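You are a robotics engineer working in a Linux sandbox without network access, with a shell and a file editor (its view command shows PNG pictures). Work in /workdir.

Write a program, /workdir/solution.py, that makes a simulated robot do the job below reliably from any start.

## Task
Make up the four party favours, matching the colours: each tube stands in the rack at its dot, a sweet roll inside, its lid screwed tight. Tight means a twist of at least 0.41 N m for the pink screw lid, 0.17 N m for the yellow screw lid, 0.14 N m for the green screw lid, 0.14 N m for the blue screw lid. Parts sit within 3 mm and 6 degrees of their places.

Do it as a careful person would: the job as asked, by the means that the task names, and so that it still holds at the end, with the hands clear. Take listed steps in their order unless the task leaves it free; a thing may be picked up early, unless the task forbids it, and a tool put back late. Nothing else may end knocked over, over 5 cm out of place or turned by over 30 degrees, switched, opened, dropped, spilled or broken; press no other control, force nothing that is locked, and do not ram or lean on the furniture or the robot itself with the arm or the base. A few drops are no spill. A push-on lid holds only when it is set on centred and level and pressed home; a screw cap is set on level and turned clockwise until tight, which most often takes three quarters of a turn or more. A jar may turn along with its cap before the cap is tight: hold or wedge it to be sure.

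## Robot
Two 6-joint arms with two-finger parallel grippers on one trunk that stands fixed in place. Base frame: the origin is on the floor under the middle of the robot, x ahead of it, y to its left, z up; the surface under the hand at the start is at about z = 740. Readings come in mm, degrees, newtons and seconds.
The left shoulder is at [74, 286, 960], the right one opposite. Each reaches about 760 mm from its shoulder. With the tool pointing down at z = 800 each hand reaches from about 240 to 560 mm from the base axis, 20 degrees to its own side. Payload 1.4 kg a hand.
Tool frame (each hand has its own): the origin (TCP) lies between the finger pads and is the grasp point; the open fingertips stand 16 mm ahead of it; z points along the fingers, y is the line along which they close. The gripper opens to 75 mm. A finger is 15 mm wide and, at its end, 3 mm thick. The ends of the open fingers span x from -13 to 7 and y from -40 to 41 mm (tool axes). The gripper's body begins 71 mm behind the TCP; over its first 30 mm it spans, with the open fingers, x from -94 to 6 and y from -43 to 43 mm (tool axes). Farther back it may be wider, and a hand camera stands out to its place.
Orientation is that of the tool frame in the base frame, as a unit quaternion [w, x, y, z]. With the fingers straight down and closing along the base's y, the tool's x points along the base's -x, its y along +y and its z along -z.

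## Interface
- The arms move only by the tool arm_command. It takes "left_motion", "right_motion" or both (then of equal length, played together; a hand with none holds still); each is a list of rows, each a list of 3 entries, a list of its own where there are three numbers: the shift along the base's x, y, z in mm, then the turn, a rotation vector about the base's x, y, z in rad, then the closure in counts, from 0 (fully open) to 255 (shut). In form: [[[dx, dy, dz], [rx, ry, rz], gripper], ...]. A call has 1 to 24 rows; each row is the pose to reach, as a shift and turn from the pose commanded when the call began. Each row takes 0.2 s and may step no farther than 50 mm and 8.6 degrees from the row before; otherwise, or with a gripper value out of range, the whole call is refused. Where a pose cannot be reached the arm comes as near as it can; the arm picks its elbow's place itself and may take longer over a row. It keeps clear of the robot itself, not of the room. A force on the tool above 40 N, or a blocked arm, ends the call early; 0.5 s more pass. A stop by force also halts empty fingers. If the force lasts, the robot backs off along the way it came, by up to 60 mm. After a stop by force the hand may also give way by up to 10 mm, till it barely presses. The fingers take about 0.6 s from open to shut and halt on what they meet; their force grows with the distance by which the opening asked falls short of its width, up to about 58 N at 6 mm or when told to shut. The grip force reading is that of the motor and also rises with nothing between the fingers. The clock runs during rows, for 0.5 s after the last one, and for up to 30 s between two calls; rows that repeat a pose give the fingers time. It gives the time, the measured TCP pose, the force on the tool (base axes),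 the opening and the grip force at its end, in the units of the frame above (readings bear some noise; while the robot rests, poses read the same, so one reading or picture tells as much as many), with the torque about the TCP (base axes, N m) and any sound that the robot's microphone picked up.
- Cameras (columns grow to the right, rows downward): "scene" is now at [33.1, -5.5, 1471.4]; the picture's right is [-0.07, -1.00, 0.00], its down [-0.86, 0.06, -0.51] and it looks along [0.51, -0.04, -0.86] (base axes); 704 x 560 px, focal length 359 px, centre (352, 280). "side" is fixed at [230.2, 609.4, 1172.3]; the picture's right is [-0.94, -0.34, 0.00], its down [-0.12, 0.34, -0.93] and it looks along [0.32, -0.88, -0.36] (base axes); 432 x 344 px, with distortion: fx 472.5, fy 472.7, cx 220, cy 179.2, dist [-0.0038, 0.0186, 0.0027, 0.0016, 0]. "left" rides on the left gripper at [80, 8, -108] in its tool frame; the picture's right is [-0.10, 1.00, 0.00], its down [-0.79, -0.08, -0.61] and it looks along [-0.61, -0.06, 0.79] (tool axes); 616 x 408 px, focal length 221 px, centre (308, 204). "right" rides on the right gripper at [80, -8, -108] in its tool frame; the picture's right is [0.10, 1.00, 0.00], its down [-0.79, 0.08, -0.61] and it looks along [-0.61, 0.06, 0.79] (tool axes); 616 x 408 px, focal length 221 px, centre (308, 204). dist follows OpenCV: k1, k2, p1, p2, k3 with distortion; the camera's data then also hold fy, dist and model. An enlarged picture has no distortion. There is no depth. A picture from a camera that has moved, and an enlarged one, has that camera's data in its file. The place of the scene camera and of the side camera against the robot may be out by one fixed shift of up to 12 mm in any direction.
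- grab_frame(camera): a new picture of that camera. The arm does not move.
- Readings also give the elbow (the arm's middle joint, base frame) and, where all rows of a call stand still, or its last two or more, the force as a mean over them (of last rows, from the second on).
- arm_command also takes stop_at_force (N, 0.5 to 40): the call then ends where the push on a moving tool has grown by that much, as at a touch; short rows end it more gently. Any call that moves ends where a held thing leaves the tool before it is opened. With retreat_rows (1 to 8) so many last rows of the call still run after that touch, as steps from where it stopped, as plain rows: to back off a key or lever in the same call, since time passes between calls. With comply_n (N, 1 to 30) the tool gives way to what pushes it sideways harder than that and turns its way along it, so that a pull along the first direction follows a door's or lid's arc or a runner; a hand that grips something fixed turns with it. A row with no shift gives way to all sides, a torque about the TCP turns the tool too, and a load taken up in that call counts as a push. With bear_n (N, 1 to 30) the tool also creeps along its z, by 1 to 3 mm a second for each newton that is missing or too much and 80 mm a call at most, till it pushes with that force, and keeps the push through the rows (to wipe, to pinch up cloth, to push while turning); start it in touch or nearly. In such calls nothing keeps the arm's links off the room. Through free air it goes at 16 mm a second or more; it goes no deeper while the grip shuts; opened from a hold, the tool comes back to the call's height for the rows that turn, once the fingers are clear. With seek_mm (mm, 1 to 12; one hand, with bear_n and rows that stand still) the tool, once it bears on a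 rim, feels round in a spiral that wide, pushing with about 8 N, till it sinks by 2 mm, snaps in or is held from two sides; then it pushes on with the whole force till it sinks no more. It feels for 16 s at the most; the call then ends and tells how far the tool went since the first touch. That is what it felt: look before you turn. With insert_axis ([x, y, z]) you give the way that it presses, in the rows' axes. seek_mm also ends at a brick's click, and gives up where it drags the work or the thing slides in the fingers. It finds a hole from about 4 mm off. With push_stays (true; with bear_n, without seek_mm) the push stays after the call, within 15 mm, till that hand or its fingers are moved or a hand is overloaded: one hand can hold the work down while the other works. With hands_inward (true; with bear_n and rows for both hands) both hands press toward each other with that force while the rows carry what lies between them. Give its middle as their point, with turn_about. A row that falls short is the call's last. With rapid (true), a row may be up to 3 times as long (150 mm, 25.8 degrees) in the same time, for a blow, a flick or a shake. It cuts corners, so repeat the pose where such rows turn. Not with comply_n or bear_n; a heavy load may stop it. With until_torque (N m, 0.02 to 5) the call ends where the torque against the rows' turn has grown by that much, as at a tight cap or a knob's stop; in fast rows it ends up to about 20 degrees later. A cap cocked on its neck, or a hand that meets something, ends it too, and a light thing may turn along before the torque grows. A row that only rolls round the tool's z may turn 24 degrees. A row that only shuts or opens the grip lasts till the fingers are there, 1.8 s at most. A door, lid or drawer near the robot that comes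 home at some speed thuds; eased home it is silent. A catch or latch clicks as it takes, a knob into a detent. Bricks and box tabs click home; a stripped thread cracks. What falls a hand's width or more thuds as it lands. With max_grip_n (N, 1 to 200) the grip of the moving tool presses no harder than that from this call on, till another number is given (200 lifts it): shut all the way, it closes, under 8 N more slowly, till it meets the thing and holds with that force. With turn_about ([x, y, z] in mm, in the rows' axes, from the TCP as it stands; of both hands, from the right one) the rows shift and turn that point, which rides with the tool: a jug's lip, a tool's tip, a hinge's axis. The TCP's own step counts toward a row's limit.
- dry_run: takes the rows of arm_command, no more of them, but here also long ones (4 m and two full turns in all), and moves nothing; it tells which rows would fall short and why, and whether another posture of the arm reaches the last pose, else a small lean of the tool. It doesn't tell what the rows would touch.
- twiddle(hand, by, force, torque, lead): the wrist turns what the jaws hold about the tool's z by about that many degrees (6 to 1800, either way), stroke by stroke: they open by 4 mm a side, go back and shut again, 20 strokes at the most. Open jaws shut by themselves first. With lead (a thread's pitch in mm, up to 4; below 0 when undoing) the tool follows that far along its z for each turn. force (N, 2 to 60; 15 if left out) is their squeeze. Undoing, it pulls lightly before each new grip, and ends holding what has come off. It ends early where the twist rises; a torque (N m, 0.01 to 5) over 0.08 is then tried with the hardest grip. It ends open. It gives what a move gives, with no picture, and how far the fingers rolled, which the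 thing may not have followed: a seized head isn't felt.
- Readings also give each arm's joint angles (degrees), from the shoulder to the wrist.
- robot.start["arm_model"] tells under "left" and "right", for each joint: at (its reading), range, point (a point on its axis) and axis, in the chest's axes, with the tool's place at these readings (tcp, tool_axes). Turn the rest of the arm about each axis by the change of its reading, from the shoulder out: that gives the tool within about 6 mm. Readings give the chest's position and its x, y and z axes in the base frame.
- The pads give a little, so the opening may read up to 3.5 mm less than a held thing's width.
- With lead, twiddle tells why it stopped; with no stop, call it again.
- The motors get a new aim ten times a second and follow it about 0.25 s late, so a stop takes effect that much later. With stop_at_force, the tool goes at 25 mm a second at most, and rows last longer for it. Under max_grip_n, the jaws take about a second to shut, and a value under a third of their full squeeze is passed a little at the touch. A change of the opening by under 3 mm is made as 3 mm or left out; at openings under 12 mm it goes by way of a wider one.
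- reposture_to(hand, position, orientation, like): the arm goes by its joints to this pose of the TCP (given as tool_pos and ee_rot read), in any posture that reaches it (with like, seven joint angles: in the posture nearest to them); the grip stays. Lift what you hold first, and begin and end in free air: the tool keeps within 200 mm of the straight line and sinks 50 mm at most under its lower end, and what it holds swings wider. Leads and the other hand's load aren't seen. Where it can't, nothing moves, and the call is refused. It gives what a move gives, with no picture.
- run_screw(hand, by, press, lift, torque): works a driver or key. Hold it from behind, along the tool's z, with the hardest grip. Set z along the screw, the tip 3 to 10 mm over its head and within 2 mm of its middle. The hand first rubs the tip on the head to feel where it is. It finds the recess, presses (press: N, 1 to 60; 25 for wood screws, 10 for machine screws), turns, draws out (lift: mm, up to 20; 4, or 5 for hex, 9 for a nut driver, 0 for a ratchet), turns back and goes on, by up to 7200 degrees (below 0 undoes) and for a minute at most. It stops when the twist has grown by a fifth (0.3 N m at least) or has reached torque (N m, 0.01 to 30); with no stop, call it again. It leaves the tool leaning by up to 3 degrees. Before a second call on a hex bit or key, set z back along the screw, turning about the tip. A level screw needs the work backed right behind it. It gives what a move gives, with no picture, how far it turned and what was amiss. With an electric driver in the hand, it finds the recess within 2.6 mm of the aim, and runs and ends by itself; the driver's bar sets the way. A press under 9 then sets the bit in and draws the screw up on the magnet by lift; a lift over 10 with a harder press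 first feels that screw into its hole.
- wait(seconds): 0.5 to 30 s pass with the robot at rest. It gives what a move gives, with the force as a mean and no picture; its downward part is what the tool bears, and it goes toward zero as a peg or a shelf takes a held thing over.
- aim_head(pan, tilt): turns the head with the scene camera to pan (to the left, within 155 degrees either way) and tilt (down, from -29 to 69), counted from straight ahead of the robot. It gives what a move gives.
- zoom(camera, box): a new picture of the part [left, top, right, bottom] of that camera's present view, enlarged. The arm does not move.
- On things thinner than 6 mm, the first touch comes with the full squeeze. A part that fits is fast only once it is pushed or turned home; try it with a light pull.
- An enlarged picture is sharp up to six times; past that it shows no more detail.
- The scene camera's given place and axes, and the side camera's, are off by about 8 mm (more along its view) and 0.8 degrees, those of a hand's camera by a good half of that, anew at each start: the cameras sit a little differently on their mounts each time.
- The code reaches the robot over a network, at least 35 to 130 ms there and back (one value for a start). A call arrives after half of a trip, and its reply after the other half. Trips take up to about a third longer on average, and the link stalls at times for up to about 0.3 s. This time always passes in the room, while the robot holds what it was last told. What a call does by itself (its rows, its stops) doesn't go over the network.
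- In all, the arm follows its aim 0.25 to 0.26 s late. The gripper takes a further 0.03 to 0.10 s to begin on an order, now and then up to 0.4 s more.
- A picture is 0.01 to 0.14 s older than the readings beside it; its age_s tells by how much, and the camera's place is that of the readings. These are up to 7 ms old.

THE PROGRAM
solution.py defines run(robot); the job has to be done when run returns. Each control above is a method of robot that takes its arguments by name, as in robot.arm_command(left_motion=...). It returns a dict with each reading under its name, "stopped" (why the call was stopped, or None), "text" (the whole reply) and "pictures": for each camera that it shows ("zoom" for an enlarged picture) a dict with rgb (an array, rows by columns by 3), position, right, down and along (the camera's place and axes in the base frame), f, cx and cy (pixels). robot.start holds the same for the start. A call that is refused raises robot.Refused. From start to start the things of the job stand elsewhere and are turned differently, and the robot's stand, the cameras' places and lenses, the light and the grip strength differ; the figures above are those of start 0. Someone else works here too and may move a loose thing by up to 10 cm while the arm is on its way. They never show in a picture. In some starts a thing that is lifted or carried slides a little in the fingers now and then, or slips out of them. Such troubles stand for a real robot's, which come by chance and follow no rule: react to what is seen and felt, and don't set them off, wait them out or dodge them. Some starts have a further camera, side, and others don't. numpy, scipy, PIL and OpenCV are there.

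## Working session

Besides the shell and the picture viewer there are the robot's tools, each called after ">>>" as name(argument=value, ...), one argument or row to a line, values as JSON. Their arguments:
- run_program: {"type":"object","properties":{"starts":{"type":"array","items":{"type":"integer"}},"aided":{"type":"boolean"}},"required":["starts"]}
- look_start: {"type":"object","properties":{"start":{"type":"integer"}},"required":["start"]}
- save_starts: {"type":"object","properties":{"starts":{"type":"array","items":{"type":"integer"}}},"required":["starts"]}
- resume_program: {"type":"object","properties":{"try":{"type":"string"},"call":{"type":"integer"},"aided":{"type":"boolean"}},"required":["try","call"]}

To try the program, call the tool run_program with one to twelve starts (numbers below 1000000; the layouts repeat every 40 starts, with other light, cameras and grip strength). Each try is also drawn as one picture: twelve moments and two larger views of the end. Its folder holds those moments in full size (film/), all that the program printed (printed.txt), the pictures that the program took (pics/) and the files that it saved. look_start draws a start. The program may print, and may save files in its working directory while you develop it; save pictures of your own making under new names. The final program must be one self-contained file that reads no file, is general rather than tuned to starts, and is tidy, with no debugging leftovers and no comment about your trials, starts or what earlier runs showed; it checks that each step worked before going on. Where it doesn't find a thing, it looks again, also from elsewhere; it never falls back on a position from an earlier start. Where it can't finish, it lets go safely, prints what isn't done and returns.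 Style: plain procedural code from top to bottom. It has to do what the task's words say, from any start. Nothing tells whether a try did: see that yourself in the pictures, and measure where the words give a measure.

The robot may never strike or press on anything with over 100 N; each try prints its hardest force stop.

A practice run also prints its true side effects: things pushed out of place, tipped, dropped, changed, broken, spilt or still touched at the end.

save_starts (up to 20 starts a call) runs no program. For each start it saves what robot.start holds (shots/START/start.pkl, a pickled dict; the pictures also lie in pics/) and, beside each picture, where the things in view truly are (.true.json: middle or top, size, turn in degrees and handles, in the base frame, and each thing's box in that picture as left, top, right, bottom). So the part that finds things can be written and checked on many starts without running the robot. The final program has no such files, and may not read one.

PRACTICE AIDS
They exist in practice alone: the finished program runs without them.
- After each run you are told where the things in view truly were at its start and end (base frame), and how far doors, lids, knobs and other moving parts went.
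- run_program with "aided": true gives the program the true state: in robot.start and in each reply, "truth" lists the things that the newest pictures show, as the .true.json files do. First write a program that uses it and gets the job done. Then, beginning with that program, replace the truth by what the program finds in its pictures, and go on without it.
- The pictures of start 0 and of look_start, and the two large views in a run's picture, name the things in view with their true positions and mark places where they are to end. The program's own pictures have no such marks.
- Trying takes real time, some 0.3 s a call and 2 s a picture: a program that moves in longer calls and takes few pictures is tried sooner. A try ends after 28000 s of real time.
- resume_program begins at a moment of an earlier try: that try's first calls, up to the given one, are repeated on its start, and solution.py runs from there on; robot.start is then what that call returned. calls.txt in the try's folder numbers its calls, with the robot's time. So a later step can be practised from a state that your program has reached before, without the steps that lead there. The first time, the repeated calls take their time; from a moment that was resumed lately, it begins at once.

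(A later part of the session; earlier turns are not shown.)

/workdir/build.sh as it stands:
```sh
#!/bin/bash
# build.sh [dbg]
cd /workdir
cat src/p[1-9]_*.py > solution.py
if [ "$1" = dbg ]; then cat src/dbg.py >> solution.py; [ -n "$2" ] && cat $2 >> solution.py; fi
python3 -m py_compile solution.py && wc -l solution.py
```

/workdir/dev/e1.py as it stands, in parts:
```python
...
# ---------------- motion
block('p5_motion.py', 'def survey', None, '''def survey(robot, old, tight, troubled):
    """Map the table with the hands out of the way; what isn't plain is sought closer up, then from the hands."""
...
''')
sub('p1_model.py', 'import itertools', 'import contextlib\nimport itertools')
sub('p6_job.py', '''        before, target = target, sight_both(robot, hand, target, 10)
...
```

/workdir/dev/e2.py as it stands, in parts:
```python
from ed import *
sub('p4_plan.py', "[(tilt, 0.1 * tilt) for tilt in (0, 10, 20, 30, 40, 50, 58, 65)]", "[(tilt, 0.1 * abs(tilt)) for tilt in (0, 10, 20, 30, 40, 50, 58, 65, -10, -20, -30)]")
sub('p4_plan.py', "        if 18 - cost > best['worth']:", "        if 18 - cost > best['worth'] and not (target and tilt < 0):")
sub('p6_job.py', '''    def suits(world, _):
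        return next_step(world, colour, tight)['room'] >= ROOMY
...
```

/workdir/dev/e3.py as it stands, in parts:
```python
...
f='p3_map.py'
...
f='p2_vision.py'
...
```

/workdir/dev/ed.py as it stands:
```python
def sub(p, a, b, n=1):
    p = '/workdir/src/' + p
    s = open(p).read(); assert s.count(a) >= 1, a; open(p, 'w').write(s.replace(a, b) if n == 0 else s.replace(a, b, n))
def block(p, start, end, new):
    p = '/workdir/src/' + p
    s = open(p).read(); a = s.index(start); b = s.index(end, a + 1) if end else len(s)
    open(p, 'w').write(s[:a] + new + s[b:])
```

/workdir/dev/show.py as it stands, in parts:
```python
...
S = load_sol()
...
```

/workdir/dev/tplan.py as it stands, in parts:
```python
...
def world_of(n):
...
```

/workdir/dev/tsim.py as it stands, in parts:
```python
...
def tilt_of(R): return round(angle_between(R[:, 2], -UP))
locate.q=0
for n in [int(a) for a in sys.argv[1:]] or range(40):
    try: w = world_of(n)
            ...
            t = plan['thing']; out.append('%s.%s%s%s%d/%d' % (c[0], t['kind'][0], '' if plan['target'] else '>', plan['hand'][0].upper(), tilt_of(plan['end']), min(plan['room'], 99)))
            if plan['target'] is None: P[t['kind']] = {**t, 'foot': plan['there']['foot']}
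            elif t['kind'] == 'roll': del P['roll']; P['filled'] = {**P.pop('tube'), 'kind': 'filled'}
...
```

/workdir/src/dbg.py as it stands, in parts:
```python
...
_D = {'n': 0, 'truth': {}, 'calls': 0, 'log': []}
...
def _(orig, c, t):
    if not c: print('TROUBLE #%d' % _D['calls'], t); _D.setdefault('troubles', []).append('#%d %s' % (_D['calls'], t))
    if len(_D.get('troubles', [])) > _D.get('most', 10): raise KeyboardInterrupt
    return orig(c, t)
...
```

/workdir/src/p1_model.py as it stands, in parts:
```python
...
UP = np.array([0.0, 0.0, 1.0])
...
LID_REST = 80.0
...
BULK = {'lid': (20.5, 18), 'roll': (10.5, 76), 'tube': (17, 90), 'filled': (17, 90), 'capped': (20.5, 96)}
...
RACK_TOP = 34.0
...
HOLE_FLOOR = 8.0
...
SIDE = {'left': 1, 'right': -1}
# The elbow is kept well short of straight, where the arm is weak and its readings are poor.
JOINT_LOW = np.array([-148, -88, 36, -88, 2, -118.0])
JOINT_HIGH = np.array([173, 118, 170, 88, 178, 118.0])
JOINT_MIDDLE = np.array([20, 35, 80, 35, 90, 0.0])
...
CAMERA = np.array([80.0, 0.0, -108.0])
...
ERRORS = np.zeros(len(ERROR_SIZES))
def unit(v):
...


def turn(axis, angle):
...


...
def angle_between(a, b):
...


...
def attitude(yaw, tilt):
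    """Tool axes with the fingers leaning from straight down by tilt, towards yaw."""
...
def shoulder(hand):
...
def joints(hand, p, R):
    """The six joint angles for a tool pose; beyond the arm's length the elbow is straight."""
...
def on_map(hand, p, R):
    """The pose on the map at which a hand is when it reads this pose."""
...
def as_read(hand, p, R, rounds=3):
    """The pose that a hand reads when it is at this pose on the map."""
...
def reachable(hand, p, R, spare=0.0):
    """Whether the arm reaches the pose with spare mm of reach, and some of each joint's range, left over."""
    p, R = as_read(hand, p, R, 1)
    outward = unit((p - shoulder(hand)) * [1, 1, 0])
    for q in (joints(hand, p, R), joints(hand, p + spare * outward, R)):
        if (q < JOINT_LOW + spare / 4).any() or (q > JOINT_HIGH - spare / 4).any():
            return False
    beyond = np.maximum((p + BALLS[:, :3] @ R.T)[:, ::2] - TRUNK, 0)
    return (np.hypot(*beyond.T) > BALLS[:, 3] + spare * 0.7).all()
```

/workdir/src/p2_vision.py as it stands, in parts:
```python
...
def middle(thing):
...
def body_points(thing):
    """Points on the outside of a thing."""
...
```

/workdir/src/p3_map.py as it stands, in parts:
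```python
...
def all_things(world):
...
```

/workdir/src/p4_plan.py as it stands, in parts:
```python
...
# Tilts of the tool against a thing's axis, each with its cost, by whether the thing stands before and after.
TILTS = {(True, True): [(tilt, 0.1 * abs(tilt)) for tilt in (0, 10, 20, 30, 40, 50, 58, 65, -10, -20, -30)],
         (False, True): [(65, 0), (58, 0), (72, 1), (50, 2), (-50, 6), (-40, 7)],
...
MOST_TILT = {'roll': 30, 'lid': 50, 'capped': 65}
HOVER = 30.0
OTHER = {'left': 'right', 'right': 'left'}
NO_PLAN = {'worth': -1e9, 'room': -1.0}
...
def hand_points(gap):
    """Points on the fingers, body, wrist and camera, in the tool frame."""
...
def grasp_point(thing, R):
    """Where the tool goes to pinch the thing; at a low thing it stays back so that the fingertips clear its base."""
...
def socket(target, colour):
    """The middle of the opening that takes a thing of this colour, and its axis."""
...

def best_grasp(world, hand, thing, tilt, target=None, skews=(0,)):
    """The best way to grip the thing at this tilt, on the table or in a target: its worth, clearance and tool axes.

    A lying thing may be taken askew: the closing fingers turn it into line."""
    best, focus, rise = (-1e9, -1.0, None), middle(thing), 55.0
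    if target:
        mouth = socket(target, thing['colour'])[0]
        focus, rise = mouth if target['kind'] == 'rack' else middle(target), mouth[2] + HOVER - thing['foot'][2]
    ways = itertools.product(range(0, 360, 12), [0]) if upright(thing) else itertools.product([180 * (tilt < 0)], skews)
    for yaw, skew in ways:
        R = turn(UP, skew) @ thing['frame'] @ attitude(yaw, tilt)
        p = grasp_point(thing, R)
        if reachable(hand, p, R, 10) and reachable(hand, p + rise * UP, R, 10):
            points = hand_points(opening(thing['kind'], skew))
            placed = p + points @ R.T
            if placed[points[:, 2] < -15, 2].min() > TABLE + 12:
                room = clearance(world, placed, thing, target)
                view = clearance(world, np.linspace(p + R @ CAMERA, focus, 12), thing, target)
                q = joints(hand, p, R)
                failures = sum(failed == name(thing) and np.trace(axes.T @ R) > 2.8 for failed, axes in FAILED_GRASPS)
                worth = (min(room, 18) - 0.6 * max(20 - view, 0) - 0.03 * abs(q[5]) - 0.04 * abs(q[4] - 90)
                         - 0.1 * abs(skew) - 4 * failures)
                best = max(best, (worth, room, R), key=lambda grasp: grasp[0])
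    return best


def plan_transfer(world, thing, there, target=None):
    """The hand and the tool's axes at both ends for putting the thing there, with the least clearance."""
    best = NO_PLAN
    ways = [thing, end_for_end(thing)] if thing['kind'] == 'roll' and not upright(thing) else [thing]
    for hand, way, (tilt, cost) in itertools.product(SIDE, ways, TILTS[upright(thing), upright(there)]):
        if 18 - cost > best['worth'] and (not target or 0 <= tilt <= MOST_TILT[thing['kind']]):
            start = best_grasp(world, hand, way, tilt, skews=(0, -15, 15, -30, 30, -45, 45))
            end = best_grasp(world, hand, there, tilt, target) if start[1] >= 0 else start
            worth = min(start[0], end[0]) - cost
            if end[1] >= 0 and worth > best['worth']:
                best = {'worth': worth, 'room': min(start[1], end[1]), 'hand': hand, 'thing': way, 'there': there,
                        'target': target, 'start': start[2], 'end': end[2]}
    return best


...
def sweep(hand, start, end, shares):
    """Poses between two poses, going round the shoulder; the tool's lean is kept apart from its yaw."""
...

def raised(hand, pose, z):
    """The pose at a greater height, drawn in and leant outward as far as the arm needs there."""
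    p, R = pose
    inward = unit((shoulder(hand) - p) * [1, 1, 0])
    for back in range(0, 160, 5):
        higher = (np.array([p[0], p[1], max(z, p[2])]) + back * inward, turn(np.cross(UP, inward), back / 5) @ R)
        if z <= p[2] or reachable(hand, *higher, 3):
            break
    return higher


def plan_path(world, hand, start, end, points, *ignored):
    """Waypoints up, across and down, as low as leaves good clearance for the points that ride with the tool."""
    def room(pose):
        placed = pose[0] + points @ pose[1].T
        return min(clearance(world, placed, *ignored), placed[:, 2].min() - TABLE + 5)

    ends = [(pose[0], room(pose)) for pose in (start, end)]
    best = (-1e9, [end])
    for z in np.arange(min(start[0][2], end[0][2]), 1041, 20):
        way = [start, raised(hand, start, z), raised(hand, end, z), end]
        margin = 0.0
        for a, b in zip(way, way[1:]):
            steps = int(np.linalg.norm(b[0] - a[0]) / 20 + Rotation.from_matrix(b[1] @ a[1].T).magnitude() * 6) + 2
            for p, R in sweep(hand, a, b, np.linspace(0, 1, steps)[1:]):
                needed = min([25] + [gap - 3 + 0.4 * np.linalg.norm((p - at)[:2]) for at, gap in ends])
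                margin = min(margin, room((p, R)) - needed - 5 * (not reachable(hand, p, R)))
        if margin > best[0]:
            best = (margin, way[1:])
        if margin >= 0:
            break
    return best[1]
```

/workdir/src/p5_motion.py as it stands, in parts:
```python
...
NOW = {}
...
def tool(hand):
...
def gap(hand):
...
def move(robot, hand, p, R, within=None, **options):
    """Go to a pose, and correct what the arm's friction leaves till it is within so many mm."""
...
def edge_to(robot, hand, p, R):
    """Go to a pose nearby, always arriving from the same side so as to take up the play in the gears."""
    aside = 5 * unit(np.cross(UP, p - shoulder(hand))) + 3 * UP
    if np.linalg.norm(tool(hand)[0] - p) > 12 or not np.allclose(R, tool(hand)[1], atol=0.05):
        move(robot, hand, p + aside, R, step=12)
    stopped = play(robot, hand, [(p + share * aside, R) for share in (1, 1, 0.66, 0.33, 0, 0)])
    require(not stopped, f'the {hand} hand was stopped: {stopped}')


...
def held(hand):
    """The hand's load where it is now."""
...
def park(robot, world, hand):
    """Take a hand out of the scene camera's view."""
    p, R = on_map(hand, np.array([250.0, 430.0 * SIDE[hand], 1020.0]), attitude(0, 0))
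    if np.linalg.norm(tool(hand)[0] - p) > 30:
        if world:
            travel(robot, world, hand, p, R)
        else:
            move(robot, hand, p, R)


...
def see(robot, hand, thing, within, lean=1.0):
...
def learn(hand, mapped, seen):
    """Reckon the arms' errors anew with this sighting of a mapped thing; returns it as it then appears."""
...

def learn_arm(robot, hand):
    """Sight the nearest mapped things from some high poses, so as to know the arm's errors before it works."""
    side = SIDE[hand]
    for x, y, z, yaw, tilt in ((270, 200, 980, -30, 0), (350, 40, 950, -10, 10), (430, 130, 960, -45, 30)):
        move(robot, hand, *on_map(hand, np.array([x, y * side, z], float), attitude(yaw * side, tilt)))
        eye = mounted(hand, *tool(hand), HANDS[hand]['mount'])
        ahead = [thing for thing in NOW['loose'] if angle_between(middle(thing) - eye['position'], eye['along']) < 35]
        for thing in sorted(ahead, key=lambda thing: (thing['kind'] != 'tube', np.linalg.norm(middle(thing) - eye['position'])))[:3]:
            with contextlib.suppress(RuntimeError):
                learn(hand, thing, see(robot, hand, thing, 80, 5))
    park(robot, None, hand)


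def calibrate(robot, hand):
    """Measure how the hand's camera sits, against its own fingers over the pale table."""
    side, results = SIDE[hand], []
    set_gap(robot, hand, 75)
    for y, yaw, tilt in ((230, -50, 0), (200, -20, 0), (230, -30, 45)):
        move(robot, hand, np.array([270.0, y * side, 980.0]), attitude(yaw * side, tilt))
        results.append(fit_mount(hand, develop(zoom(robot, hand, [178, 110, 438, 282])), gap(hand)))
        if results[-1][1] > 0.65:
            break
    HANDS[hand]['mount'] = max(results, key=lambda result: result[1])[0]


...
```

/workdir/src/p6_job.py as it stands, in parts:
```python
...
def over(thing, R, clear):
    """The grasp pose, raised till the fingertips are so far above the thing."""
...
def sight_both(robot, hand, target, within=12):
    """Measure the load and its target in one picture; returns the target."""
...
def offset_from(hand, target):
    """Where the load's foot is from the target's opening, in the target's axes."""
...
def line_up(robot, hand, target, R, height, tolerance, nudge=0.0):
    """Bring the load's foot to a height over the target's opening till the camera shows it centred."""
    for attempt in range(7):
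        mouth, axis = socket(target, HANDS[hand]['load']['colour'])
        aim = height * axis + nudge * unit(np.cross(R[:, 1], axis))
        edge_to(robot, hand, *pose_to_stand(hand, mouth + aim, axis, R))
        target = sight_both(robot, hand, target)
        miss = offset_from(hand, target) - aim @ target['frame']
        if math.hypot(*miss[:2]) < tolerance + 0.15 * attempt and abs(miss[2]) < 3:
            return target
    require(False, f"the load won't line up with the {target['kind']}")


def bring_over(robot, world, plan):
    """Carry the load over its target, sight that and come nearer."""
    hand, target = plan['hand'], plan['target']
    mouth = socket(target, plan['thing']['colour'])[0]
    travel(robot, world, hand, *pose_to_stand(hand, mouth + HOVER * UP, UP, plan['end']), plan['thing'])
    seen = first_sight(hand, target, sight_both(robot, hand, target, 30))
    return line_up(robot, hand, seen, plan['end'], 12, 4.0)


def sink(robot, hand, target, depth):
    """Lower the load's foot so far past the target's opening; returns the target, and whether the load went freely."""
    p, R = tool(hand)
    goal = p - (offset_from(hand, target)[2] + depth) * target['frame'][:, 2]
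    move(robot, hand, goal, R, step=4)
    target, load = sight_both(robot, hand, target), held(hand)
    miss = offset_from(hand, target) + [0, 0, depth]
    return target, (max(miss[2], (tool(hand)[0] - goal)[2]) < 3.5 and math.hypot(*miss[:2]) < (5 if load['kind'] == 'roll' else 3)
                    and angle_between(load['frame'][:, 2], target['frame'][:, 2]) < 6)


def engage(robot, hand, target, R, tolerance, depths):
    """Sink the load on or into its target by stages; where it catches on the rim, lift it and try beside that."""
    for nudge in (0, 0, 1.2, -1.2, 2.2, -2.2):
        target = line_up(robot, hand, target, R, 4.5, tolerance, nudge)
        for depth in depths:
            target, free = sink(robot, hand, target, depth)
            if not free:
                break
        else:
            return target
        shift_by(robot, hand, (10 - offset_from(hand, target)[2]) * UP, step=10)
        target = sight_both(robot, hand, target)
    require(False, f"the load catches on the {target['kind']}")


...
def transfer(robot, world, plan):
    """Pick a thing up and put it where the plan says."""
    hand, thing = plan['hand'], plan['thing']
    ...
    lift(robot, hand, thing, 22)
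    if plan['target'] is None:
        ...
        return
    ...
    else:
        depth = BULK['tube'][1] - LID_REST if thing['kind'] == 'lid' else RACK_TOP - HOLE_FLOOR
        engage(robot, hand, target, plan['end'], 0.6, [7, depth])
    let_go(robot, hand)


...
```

```bash
cd /workdir/dev; export OMP_NUM_THREADS=1 OPENBLAS_NUM_THREADS=1; python3 - <<'EOF'
from ed import *
sub('p1_model.py',"JOINT_LOW = np.array([-148, -88, 36, -88, 2, -118.0])\nJOINT_HIGH = np.array([173, 118, 170, 88, 178, 118.0])","JOINT_LOW = np.array([-148, -88, 36, -84, 2, -114.0])\nJOINT_HIGH = np.array([173, 118, 170, 87, 178, 114.0])")
sub('p1_model.py',"""    for q in (joints(hand, p, R), joints(hand, p + spare * outward, R)):
        if""","""    for q in (joints(hand, p, R), joints(hand, p + spare * outward, R)):
        # The wrist meets its stop early where it is bent further than it reads.
        q[3] += max(ERRORS[3 if hand == 'left' else 18], 0)
        if""")
sub('p4_plan.py',"""TILTS = {(True, True): [(tilt, 0.1 * abs(tilt)) for tilt in (0, 10, 20, 30, 40, 50, 58, 65, -10, -20, -30)],""",
"""TILTS = {(True, True): [(tilt, 0.1 * abs(tilt) + 0.8 * max(tilt - 50, 0))
                        for tilt in (0, 10, 20, 30, 40, 45, 50, 54, 58, 65, -10, -20, -30)],""")
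sub('p4_plan.py',"""HOVER = 30.0
""","")
sub('p4_plan.py',"""def best_grasp(""",'''def hover(tilt):
    """How high over its target a load is first held; lower at a steep tilt, so that the target stays in view."""
    return np.interp(tilt, [45, 58], [30, 16])


def best_grasp(''')
sub('p4_plan.py',"mouth[2] + HOVER - thing","mouth[2] + hover(tilt) - thing")
sub('p4_plan.py',"""'target': target, 'start'""","""'target': target, 'tilt': tilt, 'start'""")
sub('p6_job.py',"mouth + HOVER * UP","mouth + hover(plan['tilt']) * UP")
block('p4_plan.py','def raised','def plan_path','''def drawn_in(hand, p, R):
    """The pose, drawn in and leant outward as far as the arm needs to reach it."""
    inward = unit((shoulder(hand) - p) * [1, 1, 0])
    poses = ((p + back * inward, turn(np.cross(UP, inward), back / 5) @ R) for back in range(0, 160, 5))
    return next((pose for pose in poses if reachable(hand, *pose, 3)), (p, R))


def raised(hand, pose, z):
    p, R = pose
    return drawn_in(hand, np.array([p[0], p[1], z]), R) if z > p[2] else pose


''')
sub('p4_plan.py',"""        way = [start, raised(hand, start, z), raised(hand, end, z), end]
""","""        tops = raised(hand, start, z), raised(hand, end, z)
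        detours = [drawn_in(hand, *pose) for pose in sweep(hand, *tops, (0.25, 0.5, 0.75)) if not reachable(hand, *pose)]
        way = [start, tops[0], *detours, tops[1], end]
""")
sub('p5_motion.py',"aside = 5 * unit(np.cross(UP, p - shoulder(hand))) + 3 * UP","aside = 5 * unit(np.cross(UP, p - shoulder(hand))) + 8 * UP")
sub('p5_motion.py',"always arriving from the same side so as","always arriving from above and from the same side so as")
block('p6_job.py','def sink','def engage','''def sink(robot, hand, target, depth):
    """Lower the load's foot so far past the target's opening; returns the target, and whether the load went freely."""
    p, R = tool(hand)
    goal = p - (offset_from(hand, target)[2] + depth) * target['frame'][:, 2]
    move(robot, hand, goal, R, step=4)
    with contextlib.suppress(RuntimeError):
        target = sight_both(robot, hand, target)
    load, miss = held(hand), offset_from(hand, target) + [0, 0, depth]
    return target, (max(miss[2], (tool(hand)[0] - goal)[2]) < 4.5 and math.hypot(*miss[:2]) < (3 if load['kind'] == 'lid' else 5)
                    and angle_between(load['frame'][:, 2], target['frame'][:, 2]) < 6)


''')
sub('p6_job.py',"""        depth = BULK['tube'][1] - LID_REST if thing['kind'] == 'lid' else RACK_TOP - HOLE_FLOOR
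        engage(robot, hand, target, plan['end'], 0.6, [7, depth])
""","""        depths = (7, BULK['tube'][1] - LID_REST) if thing['kind'] == 'lid' else (11, RACK_TOP - HOLE_FLOOR)
        engage(robot, hand, target, plan['end'], 0.6, depths)
""")
sub('p6_job.py',"for nudge in (0, 0, 1.2, -1.2, 2.2, -2.2):","for nudge in (0, 1.0, -1.0, 0, 2.0, -2.0):")
sub('p6_job.py',"abs(miss[2]) < 3:","abs(miss[2]) < 3.5:")
sub('dbg.py',"""    if not c: print('TROUBLE #%d' % _D['calls'], t); _D""","""    if not c: print('TROUBLE #%d' % _D['calls'], t)
    if not c and not any(f.name == 'learn_arm' for f in _tb.extract_stack()): _D""")
EOF
python3 - <<'EOF'
from show import *
np.set_printoptions(precision=0,suppress=True,linewidth=200)
for x,y,z,yaw,tilt in ((250,430,1020,0,0),(250,430,1020,0,10),(270,230,980,-50,0),(270,200,980,-20,0),(270,200,980,-30,0),(350,40,950,-10,10),(430,130,960,-45,30),(270,150,1000,0,0)):
    print((x,y,z,yaw,tilt),S.joints('left',np.array([x,y,z],float),S.attitude(yaw,tilt)))
EOF
python3 lg.py 022_start53 16 42 "zzz" | grep -E "fit|learn" | sed -E 's/ \| .*//; s/ lid \[.*//' | cut -c1-130
```

```text
(250, 430, 1020, 0, 0) [-29.  -0.  96.  85.  90. -29.]
(250, 430, 1020, 0, 10) [-32.  -8. 102.  78.  85. -32.]
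(270, 230, 980, -50, 0) [ 24.  -3. 107.  75.  90. -26.]
(270, 200, 980, -20, 0) [ 25.   1. 104.  75.  90.   5.]
(270, 200, 980, -30, 0) [ 26.   1. 104.  75.  90.  -4.]
(350, 40, 950, -10, 10) [41. 27. 77. 67. 95. 30.]
(430, 130, 960, -45, 30) [ 22.  13.  97.  42.  79. -20.]
(270, 150, 1000, 0, 0) [31.  5. 95. 80. 90. 31.]
fit #18 green tube q1.04 [404.4 229. 740.4] moved [20. -7.5 0.4] lean [-0.8 -1.5]
learn l green tube [20. -7.5 0.4] -> [0.5 -0.5 -0.1] [-0. -0.2]
fit #19 blue tube q1.07 [442.9 149.7 737.5] moved [-3.1 -7.3 -2.5] lean [0.3 -0.2]
learn l blue tube [-3.1 -7.3 -2.5] -> [-0.6 -3. -1.2] [0.1 -0.]
fit #20 yellow tube q0.00 [481.7 233.7 740.] moved [0. 0. 0.] lean [-0. -0.]
fit #22 pink tube q1.08 [424.7 66.8 742.4] moved [-1. 1.6 2.4] lean [-0.1 -0.3]
learn l pink tube [-1. 1.6 2.4] -> [-1. 0.5 1.2] [-0. -0.2]
fit #23 blue tube q1.10 [450.2 158.5 741.1] moved [3.9 1.4 1.1] lean [-0.1 -0.2]
learn l blue tube [3.9 1.4 1.1] -> [1.9 0.8 0.6] [-0. -0.1]
fit #24 blue lid q0.95 [373.6 -25.6 741.8] moved [-6.5 -0.3 1.8] lean [0. -1.]
learn l blue
fit #26 pink tube q1.10 [428.6 64.4 740.1] moved [2.5 -0.6 0.1] lean [-0.6 -0.1]
learn l pink tube [2.5 -0.6 0.1] -> [1.5 -1. 0.] [-0.3 -0.]
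fit #27 yellow lid q1.00 [513.8 81.2 742.3] moved [3.6 -1. 2.3] lean [-0.5 0.3]
learn l yellow
fit #28 green lid q0.95 [447.9 -9.6 741.9] moved [-0.6 -1.4 1.9] lean [-0.9 -0.5]
learn l green
fit #31 pink tube q0.64 [424.3 64. 738.1] moved [-1.7 -0.4 -1.9] lean [-0.4 0.5]
learn r pink tube [-1.7 -0.4 -1.9] -> [-0.3 0.2 -0.1] [-0.1 0.]
fit #32 blue tube q0.00 [446.2 156.9 740.] moved [0. 0. 0.] lean [-0. -0.]
fit #33 green tube q0.00 [383.7 235. 740.] moved [0. 0. 0.] lean [-0. -0.]
fit #35 pink tube q1.05 [429.8 70.2 740.4] moved [4.2 5.3 0.4] lean [-0.1 -0.]
learn r pink tube [4.2 5.3 0.4] -> [2.1 2.7 -0.] [0. 0.]
fit #36 blue tube q1.15 [451.1 160.7 740.8] moved [4.7 3.9 0.8] lean [-0.2 -0.]
learn r blue tube [4.7 3.9 0.8] -> [2.9 2.5 0.4] [-0.1 0.]
fit #37 yellow tube q1.04 [487.3 238.1 740.5] moved [5.4 3.8 0.5] lean [-0.2 -0.5]
learn r yellow tube [5.4 3.8 0.5] -> [3.3 3. 0.1] [-0.2 -0.4]
fit #39 pink tube q1.16 [422.8 65.2 739.6] moved [-2.3 0.4 -0.4] lean [0.5 0.1]
learn r pink tube [-2.3 0.4 -0.4] -> [-1. -0.3 -0.4] [0.3 0.1]
fit #40 blue tube q0.91 [447.3 161.7 737.7] moved [1.6 4. -2.3] lean [0.5 -0.9]
learn r blue tube [1.6 4. -2.3] -> [1.4 2.9 -2.2] [0.3 -0.7]
fit #41 green tube q1.01 [383.7 237.8 738.7] moved [0.2 3.5 -1.4] lean [0.2 0.7]
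learn r green tube [0.2 3.5 -1.4] -> [0.1 3. -0.8] [0.2 0.6]
```

```bash
cd /workdir/dev; python3 show.py 022_start53 3 0.6 20 32 33; for s in 41 48 49 50 51 52; do awk '/^STEP/{exit} /fit #/{printf "%s:%s ", $2, $5}' ../runs/022_start$s/log.txt; echo; done
```

```text
#14:q1.08 #15:q1.09 #16:q0.00 #18:q1.09 #19:q1.10 #20:q1.06 #22:q1.09 #23:q0.97 #24:q1.00 #27:q0.00 #28:q0.00 #29:q0.38 #31:q1.09 #32:q1.16 #33:q0.00 #35:q1.19 #36:q1.13 #37:q0.94 
#14:q1.07 #15:q1.13 #16:q1.14 #18:q1.12 #19:q1.11 #20:q1.05 #22:q1.07 #23:q1.03 #24:q1.18 #27:q1.08 #28:q0.00 #29:q1.12 #31:q1.07 #32:q0.86 #33:q1.11 #35:q1.13 #36:q0.98 #37:q1.15 
#14:q1.12 #15:q0.82 #16:q0.81 #18:q1.04 #19:q1.12 #20:q1.04 #22:q1.09 #23:q1.14 #24:q0.94 #27:q0.00 #28:q0.00 #29:q0.65 #31:q1.05 #32:q1.08 #33:q0.00 #35:q1.16 #36:q1.05 #37:q1.17 
#26:q1.05 #27:q1.14 #28:q1.11 #30:q0.95 #31:q1.05 #32:q1.14 #34:q0.98 #35:q0.21 #38:q0.00 #39:q0.00 #40:q0.43 #42:q1.15 #43:q1.13 #44:q0.46 #46:q1.18 #47:q0.84 
#14:q1.05 #15:q1.15 #16:q0.74 #18:q1.03 #19:q1.15 #20:q1.08 #22:q1.11 #23:q1.09 #24:q1.17 #27:q0.00 #28:q1.08 #29:q0.00 #31:q1.12 #32:q0.69 #33:q1.16 #35:q1.20 #36:q1.15 #37:q1.16 
#14:q1.03 #15:q1.12 #16:q1.10 #18:q1.02 #19:q1.16 #20:q0.97 #22:q0.95 #23:q0.96 #24:q0.98 #27:q0.00 #28:q0.00 #29:q0.00 #31:q1.13 #32:q1.16 #33:q1.14 #35:q1.14 #36:q1.18 #37:q1.08 
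```

View /workdir/dev/m.png

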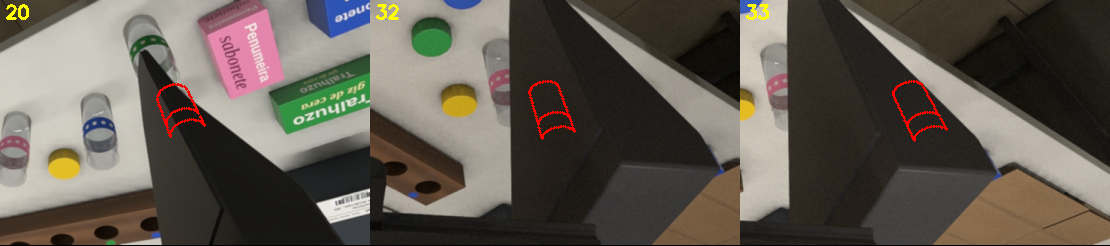

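```bash
cd /workdir/dev; export OMP_NUM_THREADS=1 OPENBLAS_NUM_THREADS=1; python3 - <<'EOF'
from ed import *
block('p5_motion.py','def learn_arm','def calibrate','''def in_plain_view(hand, thing):
    """Whether the thing lies ahead of the hand's camera and not behind a finger."""
    p, R = tool(hand)
    sight, points = unit((middle(thing) - p) @ R - CAMERA), hand_points(gap(hand))
    fingers = points[points[:, 2] > -75] - CAMERA
    return angle_between(sight, unit([-0.5, 0, 1])) < 32 and np.linalg.norm(np.cross(fingers, sight), axis=1).min() > 12


def learn_arm(robot, hand):
    """Sight the nearest mapped things from some high poses, so as to know the arm's errors before it works."""
    side = SIDE[hand]
    for x, y, z, yaw, tilt in ((280, 160, 980, -30, 10), (350, 40, 950, -10, 10), (430, 130, 960, -45, 30)):
        p = np.array([x, y * side, z], float)
        move(robot, hand, *on_map(hand, p, attitude(yaw * side, tilt)))
        ahead = [thing for thing in NOW['loose'] if in_plain_view(hand, thing)]
        for thing in sorted(ahead, key=lambda thing: (thing['kind'] != 'tube', np.linalg.norm(middle(thing) - p)))[:3]:
            with contextlib.suppress(RuntimeError):
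                learn(hand, thing, see(robot, hand, thing, 80, 5))
    park(robot, None, hand)


''')
sub('p5_motion.py',"np.array([250.0, 430.0 * SIDE[hand], 1020.0]), attitude(0, 0))","np.array([250.0, 430.0 * SIDE[hand], 1020.0]), attitude(0, 10))")
EOF
cat tplan.py | head -30; cat > t14.py <<'EOF'
exec(open('/workdir/dev/tplan.py').read())
for f in ('p5_motion','p6_job'): exec(open(f'/workdir/src/{f}.py').read())
from collections import Counter
C={}
for n in range(40):
    w=world_of(n)
    for hand in SIDE:
        side=SIDE[hand]
        for k,(x, y, z, yaw, tilt) in enumerate(((280, 160, 980, -30, 10), (350, 40, 950, -10, 10), (430, 130, 960, -45, 30),(300,160,980,-30,20),(350,40,950,-10,25),(350,100,960,-45,30))):
            p=np.array([x,y*side,z],float); R=attitude(yaw*side,tilt)
            tool=lambda hand:(p,R); gap=lambda hand:75
            a=[t for t in all_things(w)[1:] if in_plain_view(hand,t)]
            C.setdefault((hand,k),[]).append((len(a),sum(t['kind']=='tube' for t in a)))
for k,v in C.items(): print(k,np.mean(v,0),np.mean(np.array(v)[:,0]<2))
EOF
python3 t14.py
```

```text
import sys, pickle, glob, time
sys.path.insert(0,'/workdir/dev')
from tab import truth
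for f in ('p1_model','p2_vision','p3_map','p4_plan'): exec(open(f'/workdir/src/{f}.py').read())
np.set_printoptions(precision=0, suppress=True, linewidth=200)
def world_of(n):
    T = truth(n); r = T['brown favour rack']
    rack = {**thing_at('rack', 'brown', [*r['centre'][:2], 740], turn(UP, r['yaw'])), 'dots': dict(zip(COLOURS, HOLES))}
    parts = {c: {k: thing_at(k, c, [*T[c + ' ' + nm]['centre'][:2], 740]) for k, nm in (('lid', 'screw lid'), ('roll', 'sweet roll'), ('tube', 'banded tube'))} for c in COLOURS}
    sx, sy = np.array(T['pink soap box']['centre'][:2]) - [358, 210] if 'pink soap box' in T else (0, 60)
    x, y = np.meshgrid(*(np.arange(low, high, CELL) for low, high in AREA.T)); x = x - sx; y = y - sy
    top = (x > 245) & (y > -312)
    foreign = (abs(x - 358) < 46) & (abs(y - 210) < 29) | (abs(x - 343) < 30) & (abs(y - 305) < 30) | (abs(x - 463) < 30) & (abs(y - 275) < 52) | (x > 540) & (y > 195) & (y < 330)
    w = {'rack': rack, 'parts': parts, 'foreign': CELL * cv2.distanceTransform((~foreign).astype(np.uint8), cv2.DIST_L2, 5), 'room': CELL * cv2.distanceTransform((top & ~foreign).astype(np.uint8), cv2.DIST_L2, 5)}
    return w
('left', 0) [5. 3.] 0.0
('left', 1) [6. 2.] 0.0
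('left', 2) [6. 2.] 0.0
('left', 3) [7. 3.] 0.0
('left', 4) [7. 3.] 0.0
('left', 5) [8. 3.] 0.0
('right', 0) [6. 1.] 0.0
('right', 1) [7. 2.] 0.0
('right', 2) [5. 2.] 0.025
('right', 3) [8. 1.] 0.0
('right', 4) [7. 2.] 0.0
('right', 5) [6. 3.] 0.0
```

```bash
cd /workdir/dev; export OMP_NUM_THREADS=1 OPENBLAS_NUM_THREADS=1; python3 - <<'EOF'
s=open('tsim.py').read()
s=s.replace("            if plan['target'] is None: P[","            out[-1] += pathcheck(w, plan)\n            if plan['target'] is None: P[")
s=s.replace("locate.q=0\n","""import os
ERRORS[3] = ERRORS[18] = float(os.environ.get('J4', 0))
def pathcheck(w, plan):
    hand, t = plan['hand'], plan['thing']
    a = (grasp_point(t, plan['start']) + 22 * UP, plan['start'])
    rise = socket(plan['target'], t['colour'])[0][2] + hover(plan['tilt']) - plan['there']['foot'][2] if plan['target'] else 30
    b = (grasp_point(plan['there'], plan['end']) + rise * UP, plan['end'])
    pts = np.vstack([hand_points(40), (body_points(t) - grasp_point(t, plan['start'])) @ plan['start']])
    home = (np.array([250.0, 430.0 * SIDE[hand], 1020.0]), attitude(0, 10)); bad = ''
    for k, (s, e, p) in enumerate(((home, over(t, plan['start'], 30), hand_points(55)), (a, b, pts), (b, home, hand_points(55)))):
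        way = [s] + plan_path(w, hand, s, e, p, *([t] if k else []))
        Q = np.array([joints(hand, *as_read(hand, *pose)) for u, v in zip(way, way[1:]) for pose in sweep(hand, u, v, np.linspace(0, 1, 12))])
        if Q[:, 2].min() < 28 or Q[:, 3].max() + ERRORS[3] > 89.5 or abs(Q[:, 5]).max() > 118: bad += '!%d(%d,%d,%d)' % (k, Q[:, 2].min(), Q[:, 3].max() + ERRORS[3], abs(Q[:, 5]).max())
    return bad
""")
open('tsim.py','w').write(s)
EOF
python3 tsim.py $(seq 0 2 39) > /tmp/a0 2>&1 & J4=5 python3 tsim.py $(seq 1 2 39) > /tmp/a1 2>&1; wait; cat /tmp/a0 /tmp/a1 | awk '{printf "%s %s %s n=%d", $1,$2,$3,NF-3; for(i=4;i<=NF;i++) if($i ~ /!|c[LR](5[4-9]|6)|None|\/[0-7]($|!)/) printf " %s",$i; printf " | "}'
```

```text
0 OK 10s n=18 | 2 OK 8s n=19 | 4 OK 8s n=18 | 6 OK 7s n=18 y.cR54/17 | 8 OK 7s n=19 b.cL54/20 | 10 OK 7s n=18 | 12 OK 7s n=16 | 14 OK 7s n=17 | 16 OK 9s n=18 | 18 OK 6s n=16 | 20 OK 9s n=20 | 22 OK 8s n=17 y.cR54/18 | 24 OK 7s n=18 | 26 OK 11s n=19 | 28 OK 9s n=18 | 30 OK 10s n=18 | 32 OK 9s n=18 | 34 OK 8s n=18 | 36 OK 9s n=19 g.cL54/18 | 38 OK 10s n=18 | 1 OK 12s n=20 | 3 OK 8s n=17 | 5 OK 7s n=17 | 7 OK 12s n=20 | 9 OK 11s n=19 | 11 OK 10s n=19 | 13 OK 14s n=19 | 15 OK 8s n=19 g.cL54/24 | 17 OK 12s n=19 | 19 OK 9s n=18 | 21 OK 9s n=17 | 23 OK 11s n=19 | 25 OK 13s n=19 g.cL50/7 | 27 OK 10s n=20 y.cR65/53 g.cR58/13 b.cR54/11 p.cL54/12 | 29 OK 6s n=16 | 31 OK 13s n=20 | 33 OK 10s n=19 g.cR58/19 | 35 OK 9s n=19 | 37 OK 7s n=17 | 39 OK 9s n=19 p.cL54/48 y.cL58/9 g.cR58/6 | 
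```

```bash
cd /workdir; sed -i "s/_D.get('most', 10)/_D.get('most', 14)/" src/dbg.py; ./build.sh dbg; rm -rf runs/018* runs/019* runs/020* runs/023* runs/024*; df -h /workdir | tail -1
```

```text
1641 solution.py
/dev/vda        252G  4.1G   78G   5% /
```

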